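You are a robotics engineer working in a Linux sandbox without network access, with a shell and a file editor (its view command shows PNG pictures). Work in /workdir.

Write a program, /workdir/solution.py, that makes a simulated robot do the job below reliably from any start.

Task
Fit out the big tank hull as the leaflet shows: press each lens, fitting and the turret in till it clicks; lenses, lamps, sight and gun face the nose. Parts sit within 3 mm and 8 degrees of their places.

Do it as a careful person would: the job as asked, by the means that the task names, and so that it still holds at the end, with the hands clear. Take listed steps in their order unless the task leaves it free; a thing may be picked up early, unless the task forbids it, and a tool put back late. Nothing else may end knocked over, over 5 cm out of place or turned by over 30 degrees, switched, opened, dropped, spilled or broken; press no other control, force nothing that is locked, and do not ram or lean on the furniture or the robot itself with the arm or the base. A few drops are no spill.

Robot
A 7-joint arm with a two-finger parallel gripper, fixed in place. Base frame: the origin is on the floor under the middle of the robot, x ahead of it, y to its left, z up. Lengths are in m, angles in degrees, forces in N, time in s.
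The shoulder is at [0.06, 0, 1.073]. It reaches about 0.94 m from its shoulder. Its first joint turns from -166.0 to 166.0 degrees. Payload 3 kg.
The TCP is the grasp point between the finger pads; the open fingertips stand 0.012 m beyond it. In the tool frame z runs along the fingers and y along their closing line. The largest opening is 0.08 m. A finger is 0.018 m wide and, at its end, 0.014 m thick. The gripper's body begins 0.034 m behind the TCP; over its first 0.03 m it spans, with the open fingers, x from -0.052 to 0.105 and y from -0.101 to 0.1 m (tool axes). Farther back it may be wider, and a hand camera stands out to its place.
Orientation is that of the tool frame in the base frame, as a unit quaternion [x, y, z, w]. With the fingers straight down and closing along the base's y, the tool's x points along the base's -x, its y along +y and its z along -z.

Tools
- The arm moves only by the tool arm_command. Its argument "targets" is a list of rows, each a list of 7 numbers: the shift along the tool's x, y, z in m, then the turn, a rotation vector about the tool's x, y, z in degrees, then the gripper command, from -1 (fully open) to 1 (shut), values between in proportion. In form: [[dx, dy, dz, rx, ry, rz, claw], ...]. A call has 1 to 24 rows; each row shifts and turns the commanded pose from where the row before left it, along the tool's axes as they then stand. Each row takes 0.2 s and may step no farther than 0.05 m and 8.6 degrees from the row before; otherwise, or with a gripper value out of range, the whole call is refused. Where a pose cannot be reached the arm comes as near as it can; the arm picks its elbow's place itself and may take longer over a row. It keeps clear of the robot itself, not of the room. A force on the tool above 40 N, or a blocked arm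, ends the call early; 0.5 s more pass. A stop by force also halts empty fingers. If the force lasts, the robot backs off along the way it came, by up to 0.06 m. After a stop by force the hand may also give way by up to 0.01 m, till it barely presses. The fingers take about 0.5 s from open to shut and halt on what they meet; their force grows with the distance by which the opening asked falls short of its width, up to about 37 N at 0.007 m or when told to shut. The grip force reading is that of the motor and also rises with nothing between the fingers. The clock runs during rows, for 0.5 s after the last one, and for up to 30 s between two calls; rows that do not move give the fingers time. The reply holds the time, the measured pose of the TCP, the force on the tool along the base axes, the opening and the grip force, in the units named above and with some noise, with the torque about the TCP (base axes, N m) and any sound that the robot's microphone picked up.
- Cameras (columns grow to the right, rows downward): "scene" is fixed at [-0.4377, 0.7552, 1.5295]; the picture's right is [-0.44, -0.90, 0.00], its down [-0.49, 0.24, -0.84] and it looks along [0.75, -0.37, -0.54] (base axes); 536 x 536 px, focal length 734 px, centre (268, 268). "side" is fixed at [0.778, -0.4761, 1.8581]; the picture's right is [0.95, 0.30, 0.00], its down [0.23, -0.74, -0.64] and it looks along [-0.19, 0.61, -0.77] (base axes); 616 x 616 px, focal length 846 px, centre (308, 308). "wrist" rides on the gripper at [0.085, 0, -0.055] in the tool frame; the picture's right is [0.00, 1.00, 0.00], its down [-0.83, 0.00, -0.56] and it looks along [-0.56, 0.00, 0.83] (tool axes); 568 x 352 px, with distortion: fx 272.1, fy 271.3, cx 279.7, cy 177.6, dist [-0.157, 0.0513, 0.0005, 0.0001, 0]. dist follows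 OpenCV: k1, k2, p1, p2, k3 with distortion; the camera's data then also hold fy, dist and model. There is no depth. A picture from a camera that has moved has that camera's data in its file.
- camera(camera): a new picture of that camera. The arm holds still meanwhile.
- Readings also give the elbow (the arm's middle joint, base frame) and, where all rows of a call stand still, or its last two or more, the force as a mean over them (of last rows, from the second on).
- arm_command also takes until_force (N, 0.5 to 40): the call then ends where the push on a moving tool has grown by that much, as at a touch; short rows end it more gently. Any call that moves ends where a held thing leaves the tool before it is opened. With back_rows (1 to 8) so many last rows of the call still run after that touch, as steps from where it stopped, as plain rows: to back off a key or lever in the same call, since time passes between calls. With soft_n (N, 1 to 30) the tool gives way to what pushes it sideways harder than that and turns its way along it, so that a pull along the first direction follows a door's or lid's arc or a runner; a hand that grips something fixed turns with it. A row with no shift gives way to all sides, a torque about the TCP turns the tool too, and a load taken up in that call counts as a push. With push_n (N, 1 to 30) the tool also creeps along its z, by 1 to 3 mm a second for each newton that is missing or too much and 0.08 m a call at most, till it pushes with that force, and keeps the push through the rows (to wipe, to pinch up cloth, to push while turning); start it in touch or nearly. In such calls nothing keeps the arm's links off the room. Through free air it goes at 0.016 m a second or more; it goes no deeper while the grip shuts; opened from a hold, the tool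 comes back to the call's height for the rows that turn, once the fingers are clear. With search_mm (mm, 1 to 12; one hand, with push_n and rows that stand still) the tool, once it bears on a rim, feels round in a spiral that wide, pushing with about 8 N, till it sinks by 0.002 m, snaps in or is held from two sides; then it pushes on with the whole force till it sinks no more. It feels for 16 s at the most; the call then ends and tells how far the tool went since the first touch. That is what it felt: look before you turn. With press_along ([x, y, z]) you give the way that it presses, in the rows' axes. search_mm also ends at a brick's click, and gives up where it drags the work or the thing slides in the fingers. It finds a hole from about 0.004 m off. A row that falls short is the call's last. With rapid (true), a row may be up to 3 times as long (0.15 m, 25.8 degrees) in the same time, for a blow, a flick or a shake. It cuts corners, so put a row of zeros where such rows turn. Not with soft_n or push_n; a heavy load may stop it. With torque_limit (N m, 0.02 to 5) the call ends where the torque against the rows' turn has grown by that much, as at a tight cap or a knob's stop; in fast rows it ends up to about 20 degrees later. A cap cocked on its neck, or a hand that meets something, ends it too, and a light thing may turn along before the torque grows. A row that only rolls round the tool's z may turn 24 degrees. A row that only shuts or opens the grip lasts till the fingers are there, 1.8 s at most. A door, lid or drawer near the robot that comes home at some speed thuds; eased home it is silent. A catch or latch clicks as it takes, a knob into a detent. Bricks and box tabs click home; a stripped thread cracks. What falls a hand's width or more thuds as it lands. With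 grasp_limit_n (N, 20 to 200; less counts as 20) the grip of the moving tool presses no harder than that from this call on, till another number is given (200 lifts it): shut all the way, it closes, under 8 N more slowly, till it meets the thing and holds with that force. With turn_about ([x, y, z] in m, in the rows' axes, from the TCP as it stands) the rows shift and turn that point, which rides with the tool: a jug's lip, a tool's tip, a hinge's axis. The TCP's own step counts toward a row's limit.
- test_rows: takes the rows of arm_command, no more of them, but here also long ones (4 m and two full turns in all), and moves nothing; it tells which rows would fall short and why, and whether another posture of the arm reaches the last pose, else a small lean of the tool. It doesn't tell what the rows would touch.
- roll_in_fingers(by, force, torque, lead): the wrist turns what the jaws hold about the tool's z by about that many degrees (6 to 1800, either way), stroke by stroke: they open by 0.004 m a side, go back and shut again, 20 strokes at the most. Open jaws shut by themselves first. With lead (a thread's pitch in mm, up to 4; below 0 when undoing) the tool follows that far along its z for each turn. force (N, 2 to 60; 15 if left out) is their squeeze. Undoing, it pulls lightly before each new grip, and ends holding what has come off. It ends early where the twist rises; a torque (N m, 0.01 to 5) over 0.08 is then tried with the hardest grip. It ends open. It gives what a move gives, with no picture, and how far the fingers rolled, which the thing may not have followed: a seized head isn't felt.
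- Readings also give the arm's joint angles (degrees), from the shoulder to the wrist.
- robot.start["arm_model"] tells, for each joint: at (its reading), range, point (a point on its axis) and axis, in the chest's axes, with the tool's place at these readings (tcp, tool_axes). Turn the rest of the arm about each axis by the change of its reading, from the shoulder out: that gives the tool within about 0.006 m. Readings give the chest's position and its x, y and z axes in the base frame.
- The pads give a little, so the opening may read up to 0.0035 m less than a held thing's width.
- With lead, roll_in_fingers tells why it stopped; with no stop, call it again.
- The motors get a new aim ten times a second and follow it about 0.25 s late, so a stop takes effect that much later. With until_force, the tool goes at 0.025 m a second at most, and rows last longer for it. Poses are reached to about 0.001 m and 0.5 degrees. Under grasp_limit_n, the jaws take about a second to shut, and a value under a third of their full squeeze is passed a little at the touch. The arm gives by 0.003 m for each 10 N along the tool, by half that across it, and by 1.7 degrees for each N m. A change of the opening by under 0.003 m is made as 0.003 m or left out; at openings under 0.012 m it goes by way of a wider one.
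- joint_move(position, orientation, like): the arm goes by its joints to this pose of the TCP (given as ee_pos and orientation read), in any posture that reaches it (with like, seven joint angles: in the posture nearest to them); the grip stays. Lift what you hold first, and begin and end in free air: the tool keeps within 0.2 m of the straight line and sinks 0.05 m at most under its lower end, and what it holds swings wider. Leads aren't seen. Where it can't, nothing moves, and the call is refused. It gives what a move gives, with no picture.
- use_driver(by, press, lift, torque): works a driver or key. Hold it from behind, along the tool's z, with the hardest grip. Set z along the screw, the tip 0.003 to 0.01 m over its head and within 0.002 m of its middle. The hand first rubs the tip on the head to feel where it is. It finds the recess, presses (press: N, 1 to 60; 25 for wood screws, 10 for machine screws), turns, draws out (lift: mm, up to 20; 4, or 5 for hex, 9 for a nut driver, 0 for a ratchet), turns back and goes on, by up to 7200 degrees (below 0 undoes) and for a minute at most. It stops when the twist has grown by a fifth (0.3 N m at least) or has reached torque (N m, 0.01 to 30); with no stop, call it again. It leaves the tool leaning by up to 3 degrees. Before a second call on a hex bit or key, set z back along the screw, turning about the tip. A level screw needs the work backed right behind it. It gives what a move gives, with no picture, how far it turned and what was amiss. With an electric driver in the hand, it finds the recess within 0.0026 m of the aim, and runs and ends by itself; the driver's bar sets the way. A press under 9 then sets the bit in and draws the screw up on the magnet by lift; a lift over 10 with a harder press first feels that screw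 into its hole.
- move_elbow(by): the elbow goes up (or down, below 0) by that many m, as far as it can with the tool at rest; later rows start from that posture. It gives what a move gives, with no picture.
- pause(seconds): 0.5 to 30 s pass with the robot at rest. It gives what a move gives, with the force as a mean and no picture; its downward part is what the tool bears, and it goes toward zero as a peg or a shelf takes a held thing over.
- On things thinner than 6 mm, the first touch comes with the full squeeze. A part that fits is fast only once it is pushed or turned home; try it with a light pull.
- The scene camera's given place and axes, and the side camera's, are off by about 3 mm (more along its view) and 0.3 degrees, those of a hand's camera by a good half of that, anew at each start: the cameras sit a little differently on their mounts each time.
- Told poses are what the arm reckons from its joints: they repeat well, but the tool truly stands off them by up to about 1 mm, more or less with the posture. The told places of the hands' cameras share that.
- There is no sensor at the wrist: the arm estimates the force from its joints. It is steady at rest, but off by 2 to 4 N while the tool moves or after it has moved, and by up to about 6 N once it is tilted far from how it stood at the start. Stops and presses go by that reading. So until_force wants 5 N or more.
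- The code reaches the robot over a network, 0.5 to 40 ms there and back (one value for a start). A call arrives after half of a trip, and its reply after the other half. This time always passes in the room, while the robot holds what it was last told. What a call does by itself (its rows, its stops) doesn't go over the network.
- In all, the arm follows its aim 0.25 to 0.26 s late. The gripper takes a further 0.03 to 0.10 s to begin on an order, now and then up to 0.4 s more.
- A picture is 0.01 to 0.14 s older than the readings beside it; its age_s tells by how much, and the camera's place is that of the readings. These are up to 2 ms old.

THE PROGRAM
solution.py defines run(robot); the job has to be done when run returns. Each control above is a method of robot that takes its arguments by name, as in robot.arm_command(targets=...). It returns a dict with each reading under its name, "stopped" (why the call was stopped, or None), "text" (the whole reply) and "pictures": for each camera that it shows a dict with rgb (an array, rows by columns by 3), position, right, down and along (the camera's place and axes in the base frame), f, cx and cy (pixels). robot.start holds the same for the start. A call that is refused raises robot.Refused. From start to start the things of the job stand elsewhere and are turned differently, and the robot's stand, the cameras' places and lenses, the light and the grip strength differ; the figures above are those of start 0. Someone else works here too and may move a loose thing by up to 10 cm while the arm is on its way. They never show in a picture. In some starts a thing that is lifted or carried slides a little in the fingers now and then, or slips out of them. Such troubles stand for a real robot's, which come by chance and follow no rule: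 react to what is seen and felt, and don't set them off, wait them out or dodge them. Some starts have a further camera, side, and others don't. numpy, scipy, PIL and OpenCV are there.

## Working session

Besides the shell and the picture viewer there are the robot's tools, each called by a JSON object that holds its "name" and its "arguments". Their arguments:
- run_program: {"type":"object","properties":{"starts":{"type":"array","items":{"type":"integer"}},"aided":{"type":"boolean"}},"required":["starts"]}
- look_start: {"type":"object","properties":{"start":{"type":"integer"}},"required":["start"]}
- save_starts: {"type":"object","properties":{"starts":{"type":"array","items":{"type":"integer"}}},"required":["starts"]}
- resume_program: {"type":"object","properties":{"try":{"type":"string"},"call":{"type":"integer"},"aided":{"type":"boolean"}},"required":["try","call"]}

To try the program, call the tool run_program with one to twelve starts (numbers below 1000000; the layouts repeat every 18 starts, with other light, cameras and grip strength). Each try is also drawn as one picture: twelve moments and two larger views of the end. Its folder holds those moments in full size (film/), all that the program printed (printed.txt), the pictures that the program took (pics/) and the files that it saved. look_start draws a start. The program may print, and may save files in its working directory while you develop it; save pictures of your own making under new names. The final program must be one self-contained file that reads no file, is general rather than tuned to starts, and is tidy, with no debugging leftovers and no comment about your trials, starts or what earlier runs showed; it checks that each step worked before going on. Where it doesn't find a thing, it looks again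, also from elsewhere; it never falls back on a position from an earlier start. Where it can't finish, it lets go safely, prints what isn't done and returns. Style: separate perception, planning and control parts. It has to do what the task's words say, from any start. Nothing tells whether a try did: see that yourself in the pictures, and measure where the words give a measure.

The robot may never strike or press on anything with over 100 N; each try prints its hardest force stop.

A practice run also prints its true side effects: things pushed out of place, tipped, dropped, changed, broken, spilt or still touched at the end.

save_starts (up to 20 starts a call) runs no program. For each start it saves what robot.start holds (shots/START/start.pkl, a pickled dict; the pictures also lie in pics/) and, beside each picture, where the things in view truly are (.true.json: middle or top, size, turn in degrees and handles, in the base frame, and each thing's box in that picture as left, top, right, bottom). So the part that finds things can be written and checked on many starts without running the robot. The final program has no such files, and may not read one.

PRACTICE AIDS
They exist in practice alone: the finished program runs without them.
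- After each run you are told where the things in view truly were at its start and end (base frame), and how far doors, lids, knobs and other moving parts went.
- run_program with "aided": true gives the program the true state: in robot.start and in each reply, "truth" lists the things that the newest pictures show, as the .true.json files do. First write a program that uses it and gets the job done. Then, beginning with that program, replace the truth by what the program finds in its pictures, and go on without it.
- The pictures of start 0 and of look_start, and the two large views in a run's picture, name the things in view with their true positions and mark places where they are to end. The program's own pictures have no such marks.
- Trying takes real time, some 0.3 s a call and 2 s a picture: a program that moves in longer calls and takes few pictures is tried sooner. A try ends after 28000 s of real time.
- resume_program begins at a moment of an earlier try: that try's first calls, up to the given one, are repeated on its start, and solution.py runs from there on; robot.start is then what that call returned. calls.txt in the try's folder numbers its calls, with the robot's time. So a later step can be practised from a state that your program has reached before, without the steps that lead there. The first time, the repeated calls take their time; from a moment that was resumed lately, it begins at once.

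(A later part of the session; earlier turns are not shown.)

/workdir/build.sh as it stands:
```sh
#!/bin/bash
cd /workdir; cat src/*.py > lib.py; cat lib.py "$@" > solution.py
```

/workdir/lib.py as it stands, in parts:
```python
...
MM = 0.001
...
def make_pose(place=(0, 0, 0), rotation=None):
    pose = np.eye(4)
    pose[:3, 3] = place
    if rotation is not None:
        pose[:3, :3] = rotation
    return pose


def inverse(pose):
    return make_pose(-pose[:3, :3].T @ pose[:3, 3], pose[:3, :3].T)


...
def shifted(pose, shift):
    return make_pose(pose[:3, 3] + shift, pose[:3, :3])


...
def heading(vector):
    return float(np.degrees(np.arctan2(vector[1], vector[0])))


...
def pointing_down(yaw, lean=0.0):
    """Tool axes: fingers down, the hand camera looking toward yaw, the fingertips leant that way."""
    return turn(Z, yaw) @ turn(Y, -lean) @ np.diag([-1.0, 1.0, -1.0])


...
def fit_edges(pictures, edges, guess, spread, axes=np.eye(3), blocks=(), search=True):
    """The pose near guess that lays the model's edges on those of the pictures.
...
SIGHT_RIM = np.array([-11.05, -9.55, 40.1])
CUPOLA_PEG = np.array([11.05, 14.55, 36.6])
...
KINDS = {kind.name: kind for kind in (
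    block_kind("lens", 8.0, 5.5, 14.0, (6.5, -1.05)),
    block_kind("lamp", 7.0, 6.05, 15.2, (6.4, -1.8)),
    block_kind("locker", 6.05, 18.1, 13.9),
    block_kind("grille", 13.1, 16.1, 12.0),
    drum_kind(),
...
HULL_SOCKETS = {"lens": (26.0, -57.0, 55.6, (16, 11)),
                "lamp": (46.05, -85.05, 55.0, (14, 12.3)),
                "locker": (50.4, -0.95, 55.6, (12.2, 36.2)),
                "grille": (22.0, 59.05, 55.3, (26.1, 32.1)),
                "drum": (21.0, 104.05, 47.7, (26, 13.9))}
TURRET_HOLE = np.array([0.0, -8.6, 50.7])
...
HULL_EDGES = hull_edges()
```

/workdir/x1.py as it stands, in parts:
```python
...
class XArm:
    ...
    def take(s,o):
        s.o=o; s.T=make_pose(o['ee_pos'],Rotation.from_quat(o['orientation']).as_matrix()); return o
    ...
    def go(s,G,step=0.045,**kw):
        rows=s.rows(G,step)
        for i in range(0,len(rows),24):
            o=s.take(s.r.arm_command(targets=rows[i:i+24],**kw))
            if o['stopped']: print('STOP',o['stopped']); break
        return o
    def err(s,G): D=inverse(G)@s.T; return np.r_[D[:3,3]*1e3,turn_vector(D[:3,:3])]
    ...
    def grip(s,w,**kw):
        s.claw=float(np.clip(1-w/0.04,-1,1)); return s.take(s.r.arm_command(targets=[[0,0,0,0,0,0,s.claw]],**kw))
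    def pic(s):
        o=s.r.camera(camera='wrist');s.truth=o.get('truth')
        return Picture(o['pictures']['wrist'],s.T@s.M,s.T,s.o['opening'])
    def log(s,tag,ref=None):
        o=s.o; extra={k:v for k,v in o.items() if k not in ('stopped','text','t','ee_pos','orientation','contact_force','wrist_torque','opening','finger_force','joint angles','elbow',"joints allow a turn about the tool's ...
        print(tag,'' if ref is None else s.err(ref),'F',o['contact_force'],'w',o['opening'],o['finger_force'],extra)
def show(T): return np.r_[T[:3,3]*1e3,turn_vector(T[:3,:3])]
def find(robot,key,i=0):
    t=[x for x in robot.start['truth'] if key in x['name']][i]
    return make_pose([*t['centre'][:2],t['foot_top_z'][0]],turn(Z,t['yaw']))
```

{"name": "run_program", "arguments": {"starts": [8], "aided": true}}

```text
start 8: the program ran to its end; ended at 89 s after 111 calls; force stops 0; side effects: none; picture: runs/009_start8/film.png
truly, at the start (base frame, m): big tank hull middle [0.505, 0.32, 0.769], turned -50.0 degrees; foil lens block middle [0.275, 0.4, 0.752], turned -56.0 degrees; foil lens block middle [0.567, 0.146, 0.752], turned -61.0 degrees; model headlamp middle [0.238, 0.465, 0.753], turned -68.0 degrees; model headlamp middle [0.601, 0.097, 0.753], turned -45.0 degrees; big stowage locker middle [0.345, 0.441, 0.752], turned -57.0 degrees; big stowage locker middle [0.622, 0.19, 0.752], turned -59.0 degrees; engine grille middle [0.302, 0.514, 0.752], turned -65.0 degrees; engine grille middle [0.688, 0.226, 0.752], turned -51.0 degrees; model fuel drum middle [0.416, 0.488, 0.756], turned -54.0 degrees; model fuel drum middle [0.744, 0.264, 0.756], turned -60.0 degrees; big gun turret middle [0.741, 0.127, 0.767], turned -55.0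 degrees; foil gun sight middle [0.636, 0.042, 0.753], turned -60.0 degrees; round cupola middle [0.375, 0.557, 0.751], turned -60.0 degrees; blue kitting tray middle [0.326, 0.482, 0.747], turned -60.0 degrees
truly, at the end (base frame, m): big tank hull middle [0.506, 0.32, 0.769], turned -50.0 degrees; foil lens block middle [0.444, 0.302, 0.802], turned -49.0 degrees; foil lens block middle [0.478, 0.262, 0.802], turned -50.0 degrees; model headlamp middle [0.41, 0.299, 0.801], turned -50.0 degrees; model headlamp middle [0.601, 0.097, 0.753], turned -45.0 degrees; big stowage locker middle [0.472, 0.357, 0.802], turned -50.0 degrees; big stowage locker middle [0.622, 0.19, 0.752], turned -59.0 degrees; engine grille middle [0.302, 0.514, 0.752], turned -65.0 degrees; engine grille middle [0.688, 0.226, 0.752], turned -51.0 degrees; model fuel drum middle [0.416, 0.488, 0.756], turned -54.0 degrees; model fuel drum middle [0.744, 0.264, 0.756], turned -60.0 degrees; big gun turret middle [0.741, 0.127, 0.767], turned -55.0 degrees; foil gun sight middle [0.636, 0.042, 0.753], turned -60.0 degrees; round cupola middle [0.375, 0.557, 0.751], turned -60.0 degrees; blue kitting tray middle [0.326, 0.482, 0.747], turned -60.0 degrees; leaflet middle [0.719, 0.5, 0.883], turned -42.0 degrees
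orce': [0.55, -1.72, 0.11]}
lift  F [0.2, -1.7, 0.1] w 0.013 32.5 {}
held change [ 0.    0.43  0.19 -0.33  0.01 -0.  ] 0.875 8
hull [505.42 318.24 741.45   0.34  -0.1  -49.44] 0.8540145985401459 137
over [ 0.31 -0.02 -1.71 -0.17  0.08  0.03] F [0.4, -1.0, -1.1] w 0.013 31.8 {}
step [ 0.03  0.   -0.7  -0.17  0.08  0.03] F [0.3, -0.3, -1.4] w 0.013 32.4 {}
step [ 0.23 -0.23  0.39 -0.17  0.08  0.03] F [-0.4, -0.5, -1.3] w 0.013 32.0 {}
step [ 0.1  -0.22  1.3  -0.17  0.08  0.03] F [-0.2, -0.8, -1.1] w 0.013 32.1 {}
step [ 0.18 -0.16  1.69 -0.17  0.08  0.03] F [-0.5, -1.1, 0.3] w 0.013 32.2 {}
step [ 0.55  0.02  1.99 -0.17  0.08  0.03] F [-0.1, -1.0, 1.1] w 0.013 32.0 {}
step [ 0.55  0.02  2.09 -0.17  0.08  0.03] F [-0.8, -1.7, 4.0] w 0.013 32.1 {}
step [ 0.55  0.02  2.09 -0.17  0.08  0.03] F [-1.4, -2.2, 6.8] w 0.013 32.5 {}
step [ 0.55  0.02  2.19 -0.17  0.08  0.03] F [-2.1, -2.9, 9.2] w 0.013 31.6 {}
open [ 0.62  0.09  1.99 -0.17  0.08  0.03] F [0.3, -1.1, -1.5] w 0.022 0.0 {'mean force': [0.18, -1.18, -1.24]}
hull [505.02 317.99 741.33   0.25  -0.14 -49.39] 0.75 168
seat [ 0.02 -0.13 -2.53  0.1   0.07 -0.25] 1.0
locker [345.94 440.31 744.79   0.02  -0.01 -56.82] 1.0
at [-0.55 -0.38  0.69 -0.44 -0.11  0.08] F [-0.5, -1.0, 0.1] w 0.032 0.1 {}
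grip [-0.55 -0.38  0.69 -0.44 -0.11  0.08] F [-0.6, -1.0, 0.0] w 0.0112 32.1 {'mean force': [-0.59, -1.0, 0.01]}
lift  F [0.6, -0.8, 0.2] w 0.0112 31.8 {}
held change [0.11 0.12 0.03 0.47 0.03 0.06] 0.95 20
hull [505.09 317.95 741.07   0.28  -0.12 -49.44] 0.7574257425742574 202
over [-0.07 -0.14 -0.64  0.05 -0.08  0.18] F [1.7, -0.7, 0.7] w 0.0112 32.2 {}
step [-0.03 -0.5   0.06  0.05 -0.08  0.18] F [2.3, -0.6, 0.6] w 0.0112 32.2 {}
step [ 0.47 -0.48  1.56  0.01  0.03  0.18] F [-0.6, -1.4, 0.4] w 0.0112 31.6 {}
step [ 0.71 -0.15  2.36  0.05 -0.08  0.18] F [0.2, -1.1, 0.4] w 0.0112 31.9 {}
step [ 0.71 -0.15  2.46  0.05 -0.08  0.18] F [0.1, -1.6, 2.9] w 0.0112 31.9 {}
step [ 0.71 -0.15  2.46 -0.02 -0.22  0.18] F [-0.5, -2.2, 5.3] w 0.0112 32.0 {}
step [ 0.71 -0.15  2.56 -0.13 -0.26  0.18] F [-1.4, -2.9, 7.5] w 0.0112 32.0 {}
step [ 0.85 -0.16  2.56 -0.09 -0.37  0.18] F [-2.4, -3.7, 9.8] w 0.0112 32.0 {}
step [ 0.85 -0.16  2.56 -0.05 -0.48  0.18] F [-3.3, -4.4, 12.2] w 0.0112 32.2 {}
open [ 0.85 -0.17  2.66 -0.05 -0.48  0.18] F [1.0, -1.2, 0.7] w 0.0202 0.0 {'mean force': [1.0, -1.26, 0.74]}
hull [505.45 318.5  741.14   0.25  -0.06 -49.63] 0.6529680365296804 219
seat [ 0.2  -0.04 -2.41  0.16  0.18  0.14] 0.8292682926829268
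```

```bash
cd /workdir; head -42 runs/009_start8/printed.txt | cut -c1-200
```

```text
hull [505.32 319.42 741.2    0.31  -0.16 -49.78] 0.8848314606741573
lens [276.15 399.84 745.12  -0.    -0.   -55.87] 0.8076923076923077
  fine [ 0.67  1.25 -0.38 -0.01 -0.36  0.3 ]
  fine [-0.46 -0.12  0.92 -0.07  0.22 -0.31]
  fine [ 0.63 -0.47 -0.28 -0.01 -0.36  0.19]
at [ 0.63 -0.47 -0.28 -0.01 -0.36  0.19] F [2.1, -1.0, -0.6] w 0.0356 0.1 {}
grip [ 0.71 -0.41 -0.28 -0.01 -0.36  0.19] F [2.0, -1.0, -0.6] w 0.0151 32.1 {'mean force': [2.02, -0.99, -0.62]}
lift  F [0.7, -0.1, -0.6] w 0.0151 31.8 {}
held change [ 0.    0.58 -0.01 -0.09 -0.   -0.  ] 0.8 10
hull [505.22 319.01 741.31   0.26  -0.07 -49.76] 0.8607594936708861 158
over [-0.34 -0.85 -1.14 -0.44  0.41 -0.44] F [1.2, -0.4, -0.3] w 0.0151 32.2 {}
step [ 0.12 -0.61  0.26 -0.44  0.41 -0.44] F [1.3, -0.1, -0.4] w 0.0151 32.0 {}
step [-0.2  -0.37  1.16 -0.4   0.3  -0.44] F [1.2, 1.5, -0.6] w 0.0151 32.0 {}
step [-0.03 -0.1   1.76 -0.4   0.3  -0.44] F [2.5, 2.7, 0.0] w 0.0151 32.4 {}
step [-0.3  -0.07  2.27 -0.44  0.41 -0.44] F [1.8, 1.2, 1.3] w 0.0151 32.5 {}
step [-0.24 -0.15  2.26 -0.47  0.15 -0.44] F [3.5, 1.8, 2.2] w 0.0151 32.1 {}
step [-0.31 -0.21  2.37 -0.47  0.15 -0.44] F [2.9, 1.3, 4.6] w 0.0151 32.2 {}
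step [-0.38 -0.14  2.67 -0.47  0.15 -0.44] F [2.1, 0.3, 7.6] w 0.0151 32.1 {}
step [-0.37 -0.14  2.77 -0.47  0.15 -0.44] F [1.6, -0.1, 10.2] w 0.0151 32.4 {}
open [-0.31 -0.21  2.77 -0.47  0.15 -0.44] F [1.2, -0.1, 0.4] w 0.0241 0.1 {'mean force': [1.31, -0.01, 0.68]}
hull [505.16 319.24 741.43   0.39  -0.08 -49.65] 0.7829457364341085 258
seat [ 0.11  0.17 -2.58 -0.09  0.05 -0.03] 0.8461538461538461
lens [567.85 145.27 744.59  -0.     0.   -61.13] 0.7692307692307693
at [ 0.35 -0.12 -0.01  0.25 -0.06  0.38] F [1.1, -2.1, 0.2] w 0.036 0.0 {}
grip [ 0.34  0.1   0.09  0.25 -0.06  0.38] F [1.2, -1.8, 0.2] w 0.0151 32.0 {'mean force': [1.17, -1.85, 0.14]}
lift  F [-0.4, -2.5, 0.2] w 0.0151 32.0 {}
held change [ 0.    0.41  0.18 -0.44 -0.    0.  ] 0.9 10
hull [505.12 319.34 741.22   0.29  -0.07 -49.68] 0.8333333333333334 162
over [ 0.32 -0.57 -0.78 -0.01 -0.38  0.31] F [1.9, -1.1, 0.0] w 0.0151 31.9 {}
step [ 0.47 -0.58 -0.08 -0.01 -0.38  0.31] F [2.1, -0.2, 0.0] w 0.0151 32.1 {}
step [ 0.57 -0.37  0.81 -0.01 -0.38  0.31] F [1.8, -0.5, 0.1] w 0.0151 31.7 {}
step [-0.11 -0.17  1.92 -0.01 -0.38  0.31] F [2.5, 1.3, 0.4] w 0.0151 31.6 {}
step [-0.02 -0.1   2.52 -0.01 -0.38  0.31] F [2.4, 0.7, 1.1] w 0.0151 32.1 {}
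step [ 0.06 -0.04  2.62 -0.01 -0.38  0.31] F [1.7, 0.3, 2.8] w 0.0151 32.0 {}
step [-0.08 -0.02  2.82 -0.01 -0.38  0.31] F [1.0, -0.2, 4.9] w 0.0151 31.9 {}
step [-0.22 -0.01  2.92 -0.01 -0.38  0.31] F [0.3, -0.7, 7.6] w 0.0151 31.9 {}
step [-0.22 -0.01  2.92  0.03 -0.48  0.2 ] F [1.6, 0.1, 9.3] w 0.0151 32.7 {}
open [ 0.06 -0.04  2.92 -0.01 -0.38  0.2 ] F [1.6, 0.1, -0.3] w 0.0241 0.1 {'mean force': [1.58, 0.16, -0.08]}
hull [505.06 318.44 741.32   0.31  -0.13 -49.36] 0.8029739776951673 269
seat [ 0.24  0.18 -2.68 -0.04  0.18 -0.29] 0.8076923076923077
lamp [237.86 464.55 745.49   0.    -0.01 -67.71] 0.8928571428571429
at [-0.28  0.04  0.89 -0.18  0.32  0.15] F [0.6, -1.7, 0.0] w 0.0342 0.0 {}
```

```bash
cd /workdir; cat > x2.py <<'E'
def run(robot):
    a=XArm(robot); H=find(robot,'hull'); yaw=heading(H[:3,1])
    a.go(make_pose(H[:3,3]+Z*.2,pointing_down(yaw)))
    a.go(make_pose(H[:3,3]+Z*.14,pointing_down(yaw)))
    f=fit_edges([a.pic()],HULL_EDGES,H,[.002,.002,.001,.1,.1,1]);H=f.pose;print('hull',show(H),f.support)
    TU=None
    for name,i,side,gz,gy in (('lens',0,-1,.0165,90),('lamp',0,-1,.0165,90),('locker',0,-1,.0165,90),('grille',0,-1,.0165,90),('drum',0,-1,.02,90),('drum',1,1,.0175,180),('turret',0,0,.029,90),('cupola',0,0,.014,90),('sight',0,0,.0165,90)):
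        K=KINDS[name];P=find(robot,name,i)
        if name=='turret': P=P@make_pose([0,.0475,0])
        G0=make_pose([0,0,gz],pointing_down(gy));w=K.size[0 if gy==90 else 1]
        a.claw=max(-1,1-(w+.02)/.04)
        a.go(shifted(P@G0,Z*.1));a.go(shifted(P@G0,Z*.025))
        f=fit_edges([a.pic()],K.edges,P,[.002,.002,.0007,.1,.1,1 if name!='cupola' else 0]);P=f.pose;print('==',name,show(P),f.support)
        a.go(shifted(P@G0,Z*.004));a.go(P@G0)
        a.grip(0);a.log('grip',P@G0); held=inverse(a.T)@P;held[1,3]=0
        a.go(shifted(a.T,Z*.11))
        base,E=(H,HULL_EDGES) if TU is None else (TU,KINDS['turret'].edges)
        if name in HULL_SOCKETS: x,y,top,_=HULL_SOCKETS[name];S=np.array([side*x,y,top])
        else: S={'turret':TURRET_HOLE,'sight':SIGHT_RIM,'cupola':CUPOLA_PEG+[0,0,7]}[name]
        S=make_pose(S*MM)
        a.go(shifted(base@S@inverse(held),Z*.05));a.go(shifted(base@S@inverse(held),Z*.012))
        p=a.pic();f=fit_edges([p],K.edges,a.T@held,[.001,.0002,.0005,.3,1,.3],axes=a.T[:3,:3]);h2=inverse(a.T)@f.pose
        print('held change',show(inverse(held)@h2),f.support,f.pieces)
        f=fit_edges([p],E,base,[.001,.001,.001,.1,.1,.5]);base=f.pose;print('base',show(base),f.support,f.pieces)
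        G=base@S@inverse(h2)
        a.go(shifted(G,Z*.001));out=[]
        for k in range(26):
            a.take(robot.arm_command(targets=[[0,0,.001,0,0,0,1]]));out.append('%.1f/%.0f'%(a.err(G)[2],a.o['contact_force'][2]))
            if 'click' in a.o['text'] or 'sound' in a.o['text']: a.log('SOUND',G);out.append('*')
            if a.o['contact_force'][2]>30 or a.o['stopped']: break
        print(' '.join(out));a.log('end',G);a.pic()
        a.grip(w+.008)
        a.go(shifted(G,Z*.025));p=a.pic()
        f=fit_edges([p],E,base,[.001,.001,.001,.1,.1,.5]);base=f.pose;print('base',show(base),f.support,f.pieces)
        f=fit_edges([p],K.edges,base@S@make_pose([0,0,-{'turret':.009,'cupola':.007}.get(name,.0035)]),[.0003,.0003,.002,.5,.5,1]);print('seat',show(inverse(base@S)@f.pose),f.support)
        if TU is None: H=base
        else: TU=base
        if name=='turret': TU=f.pose
        a.go(shifted(G,Z*.08))
    for y in (0,70,-70):
        a.go(make_pose(H[:3,3]+Z*.14,pointing_down(yaw+y)));a.pic()
E
./build.sh x1.py x2.py
```

```text
(no output)
```

{"name": "run_program", "arguments": {"starts": [8], "aided": true}}

```text
start 8: the program ran to its end; ended at 260 s after 329 calls; force stops 0; side effects: none; picture: runs/010_start8/film.png
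truly, at the start (base frame, m): big tank hull middle [0.505, 0.32, 0.769], turned -50.0 degrees; foil lens block middle [0.275, 0.4, 0.752], turned -56.0 degrees; foil lens block middle [0.567, 0.146, 0.752], turned -61.0 degrees; model headlamp middle [0.238, 0.465, 0.753], turned -68.0 degrees; model headlamp middle [0.601, 0.097, 0.753], turned -45.0 degrees; big stowage locker middle [0.345, 0.441, 0.752], turned -57.0 degrees; big stowage locker middle [0.622, 0.19, 0.752], turned -59.0 degrees; engine grille middle [0.302, 0.514, 0.752], turned -65.0 degrees; engine grille middle [0.688, 0.226, 0.752], turned -51.0 degrees; model fuel drum middle [0.416, 0.488, 0.756], turned -54.0 degrees; model fuel drum middle [0.744, 0.264, 0.756], turned -60.0 degrees; big gun turret middle [0.741, 0.127, 0.767], turned -55.0 degrees; foil gun sight middle [0.636, 0.042, 0.753], turned -60.0 degrees; round cupola middle [0.375, 0.557, 0.751], turned -60.0 degrees; blue kitting tray middle [0.326, 0.482, 0.747], turned -60.0 degrees
truly, at the end (base frame, m): big tank hull middle [0.503, 0.319, 0.769], turned -50.0 degrees; foil lens block middle [0.441, 0.301, 0.8], turned -49.0 degrees; foil lens block middle [0.567, 0.146, 0.752], turned -61.0 degrees; model headlamp middle [0.407, 0.299, 0.8], turned -50.0 degrees; model headlamp middle [0.601, 0.097, 0.753], turned -45.0 degrees; big stowage locker middle [0.426, 0.407, 0.748], turned 150.0 degrees; big stowage locker middle [0.622, 0.19, 0.752], turned -59.0 degrees; engine grille middle [0.532, 0.373, 0.801], turned -50.0 degrees; engine grille middle [0.688, 0.226, 0.752], turned -51.0 degrees; model fuel drum middle [0.568, 0.402, 0.797], turned -50.0 degrees; model fuel drum middle [0.594, 0.37, 0.798], turned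 -50.0 degrees; big gun turret middle [0.459, 0.282, 0.804], turned -50.0 degrees; foil gun sight middle [0.48, 0.315, 0.827], turned -50.0 degrees; round cupola middle [0.513, 0.314, 0.825], turned -50.0 degrees; blue kitting tray middle [0.326, 0.482, 0.747], turned -60.0 degrees; leaflet middle [0.719, 0.5, 0.883], turned -42.0 degrees
2.1 {'mean force': [1.49, -1.23, 0.28]}
held change [ 0.62  0.08  0.65 -0.04 -0.19  0.03] 0.8235294117647058 34
base [505.14 319.68 741.52   0.2    0.04 -49.67] 0.6133333333333333 225
0.9/-1 1.7/-1 1.8/1 1.8/4 1.9/6 1.9/8 1.9/10 2.0/12 2.0/12 2.0/14 2.0/16 2.1/18 2.9/18 2.9/20 2.9/21 3.0/23 3.0/25 3.1/27 3.0/29 3.1/31
end [ 0.2  -0.73  3.12 -0.05  0.36 -0.12] F [-9.0, -7.5, 30.8] w 0.0158 31.8 {}
base [502.54 317.15 741.71   0.11  -0.   -49.77] 0.5673076923076923 208
seat [ 0.13 -0.09 -1.56  0.08  0.09  0.2 ] 0.9
== turret [780.39 153.65 745.54   0.02  -0.01 -55.05] 0.8962264150943396
grip [ 0.22  0.34  0.24 -0.29  0.17 -0.07] F [2.3, -1.0, 0.7] w 0.0547 31.9 {'mean force': [2.24, -0.97, 0.66]}
held change [ 0.14 -0.56  0.15 -0.35  0.15  0.17] 0.8085106382978723 94
base [502.17 317.27 741.21   0.17   0.03 -49.71] 0.38526912181303113 353
-0.5/0 1.2/-0 2.5/-0 3.7/0 3.7/-0 5.2/0 6.5/0 7.9/0 8.4/0 8.4/3 8.5/6 8.5/6 8.5/8 8.6/10 8.6/12 8.7/15 8.7/16 8.8/19 9.7/19 9.7/22 9.7/25 9.7/27 9.8/30 9.8/31
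end [ 0.02 -0.26  9.8  -0.06 -0.53 -0.06] F [-8.1, -7.1, 30.8] w 0.0547 32.1 {}
base [502.08 317.58 741.38   0.18  -0.   -49.8 ] 0.5300859598853869 349
seat [-0.07 -0.15 -9.67 -0.12  0.28  0.08] 0.8867924528301887
== cupola [376.2  555.98 744.87  -0.     0.   -60.  ] 0.7708333333333334
grip [ 0.18 -0.11 -0.13  0.44  0.12 -0.16] F [1.5, -1.7, 0.2] w 0.018 32.1 {'mean force': [1.5, -1.6, 0.17]}
held change [-0.01 -0.2   0.18 -0.43  0.02 -0.  ] 0.6470588235294118 34
base [495.04 311.86 782.19   0.19   0.31 -49.86] 0.78125 96
0.1/0 1.1/-0 2.4/0 3.3/0 4.5/0 4.7/0 5.4/0 5.6/3 5.7/4 5.7/7 5.6/9 5.6/12 5.7/14 5.7/16 6.9/17 6.9/18 6.9/21 6.9/23 6.9/26 6.9/28 6.9/30 7.0/32
end [-0.27 -0.15  6.99 -0.01 -0.59 -0.05] F [-9.2, -9.0, 31.8] w 0.018 32.1 {}
base [495.34 311.97 782.05   0.21   0.31 -49.76] 0.8333333333333334 96
seat [-0.01  0.   -7.11 -0.05 -0.05  0.  ] 0.7708333333333334
== sight [636.38  40.62 745.16   0.02  -0.01 -60.07] 1.0
grip [ 0.39  0.08  0.66 -0.08 -0.12  0.28] F [0.9, -0.1, 0.2] w 0.013 31.9 {'mean force': [0.96, -0.13, 0.17]}
held change [ 0.    0.15  0.01 -0.01  0.01 -0.  ] 1.0 10
base [495.24 312.06 782.21   0.2    0.32 -49.67] 0.7804878048780488 82
0.9/1 1.7/1 2.2/4 2.2/4 2.4/6 2.4/8 2.4/11 2.5/13 2.5/15 2.6/18 3.5/18 3.5/20 3.5/22 3.5/24 3.5/27 3.5/29 3.5/31
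end [-0.1  -0.04  3.51  0.15 -0.05  0.07] F [-7.2, -6.8, 31.2] w 0.013 32.5 {}
base [495.33 312.06 782.05   0.22   0.32 -49.64] 0.6966292134831461 89
seat [-0.02 -0.09 -3.48  0.25 -0.   -0.  ] 0.875
```

```bash
cd /workdir; head -42 runs/010_start8/printed.txt | cut -c1-200
```

```text
hull [505.32 319.42 741.2    0.31  -0.16 -49.78] 0.8848314606741573
== lens [276.13 399.82 745.13  -0.     0.   -56.07] 0.7307692307692307
grip [-0.13  0.61 -0.47  0.07 -0.22 -0.04] F [1.4, -0.6, 0.2] w 0.0151 32.3 {'mean force': [1.36, -0.58, 0.22]}
held change [-0.    0.34  0.15 -0.25 -0.02  0.01] 0.8 10
base [505.15 319.14 741.34   0.29  -0.12 -49.77] 0.8360655737704918 183
-0.2/0 0.9/-0 1.8/-0 2.3/-0 2.8/2 2.9/5 2.9/8 3.0/10 3.0/12 3.1/15 3.8/17 3.8/18 3.9/20 3.9/22 3.9/23 4.0/25 4.1/27 4.2/30 4.2/32
end [-0.93  0.15  4.18 -0.18 -0.5  -0.45] F [-3.2, -8.2, 32.1] w 0.0151 31.9 {}
base [504.98 319.55 741.22   0.21  -0.05 -49.84] 0.8722222222222222 180
seat [-0.03  0.15 -3.71 -0.2  -0.05  0.19] 0.8461538461538461
== lamp [237.95 464.55 745.53   0.    -0.01 -67.84] 0.8928571428571429
grip [ 1.05 -0.06  0.03  0.11  0.03  0.14] F [0.6, -2.4, 0.8] w 0.013 31.7 {'mean force': [0.4, -2.23, 1.05]}
held change [ 0.    0.57  0.13  0.51 -0.01  0.01] 0.8888888888888888 9
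base [505.38 319.28 741.55   0.29  -0.12 -49.84] 0.8775510204081632 147
0.1/0 1.0/-0 2.1/-0 2.8/1 2.9/5 2.8/5 2.9/8 3.0/10 3.0/13 3.1/16 3.8/18 3.8/19 3.8/21 3.8/24 3.8/26 3.8/29 3.9/32
end [-0.02 -0.05  3.87 -0.2   0.08 -0.24] F [-7.6, -7.5, 31.9] w 0.0133 32.1 {}
base [505.63 319.54 741.35   0.29  -0.09 -49.71] 0.7318840579710145 138
seat [-0.05 -0.14 -3.96  0.14 -0.11  0.06] 0.9642857142857143
== locker [345.65 440.16 744.65   0.02  -0.01 -56.93] 1.0
grip [ 0.04 -0.53  0.35  0.04 -0.09  0.19] F [1.8, -0.6, -0.6] w 0.0112 32.1 {'mean force': [1.82, -0.76, -0.6]}
held change [-0.11  0.25  0.15  1.2  -0.04 -0.08] 0.95 20
base [505.38 319.02 741.47   0.26  -0.12 -49.74] 0.79 200
0.3/-0 1.2/-1 2.4/-1 3.1/1 3.1/4 3.1/6 3.1/8 3.3/6 3.4/11 3.5/13 4.0/14 4.1/18 4.1/21 4.1/22 4.1/25 4.1/27 4.1/30 4.1/31
end [-0.58  0.36  4.06 -0.07 -0.62  0.16] F [-4.5, -7.7, 31.3] w 0.0112 32.4 {}
base [504.96 319.15 740.97   0.22  -0.06 -49.72] 0.70995670995671 231
seat [-0.27 -0.17 -1.98 -0.03 -0.16 -0.3 ] 0.8536585365853658
== grille [303.23 513.65 744.87   0.04  -0.03 -64.85] 1.0
grip [ 0.27  0.19  0.77 -0.05  0.27 -0.14] F [0.5, -1.5, 1.3] w 0.0252 31.9 {'mean force': [0.46, -1.51, 1.3]}
held change [ 0.04  0.28 -0.26  0.36  0.1  -0.06] 0.9310344827586207 29
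base [505.13 319.06 741.1    0.13  -0.05 -49.56] 0.6293103448275862 232
0.3/-0 0.9/1 2.3/0 2.6/2 2.6/2 2.6/4 2.7/6 2.7/8 2.8/10 2.8/12 2.8/14 2.9/17 3.5/18 3.5/21 3.5/24 3.5/26 3.5/26 3.5/28 3.5/30 3.5/32
end [-0.89  0.25  3.51 -0.08 -0.39  0.04] F [-7.6, -9.0, 32.1] w 0.0252 31.3 {}
base [505.1  319.4  740.99   0.2    0.06 -49.5 ] 0.5796460176991151 226
seat [-0.02  0.22 -2.31  0.26 -0.21 -0.09] 0.8723404255319149
== drum [416.34 487.07 745.9   -0.     0.01 -54.36] 0.9
grip [ 0.22  0.45 -0.4  -0.1   0.32  0.01] F [1.4, -1.6, 0.2] w 0.0295 32.2 {'mean force': [1.42, -1.61, 0.22]}
held change [ 0.   -0.75  0.71 -0.33 -0.04  0.03] 0.9 20
base [504.74 319.25 741.37   0.3   -0.01 -49.62] 0.6861702127659575 188
-0.0/1 1.1/1 1.2/4 1.3/6 1.3/8 1.3/10 1.3/12 1.4/14 1.4/16 2.0/16 2.0/17 2.1/19 2.8/20 2.8/22 2.8/24 2.8/26 2.8/28 2.9/29 2.9/31
end [-0.21  0.08  2.88 -0.28  0.08  0.  ] F [-7.9, -9.8, 31.3] w 0.0295 31.8 {}
base [505.3  319.82 741.09   0.37  -0.02 -49.58] 0.5698924731182796 186
seat [-0.11 -0.01 -3.17  0.04 -0.04 -0.2 ] 0.8
== drum [744.61 262.65 745.49  -0.01  -0.02 -60.14] 0.92
```

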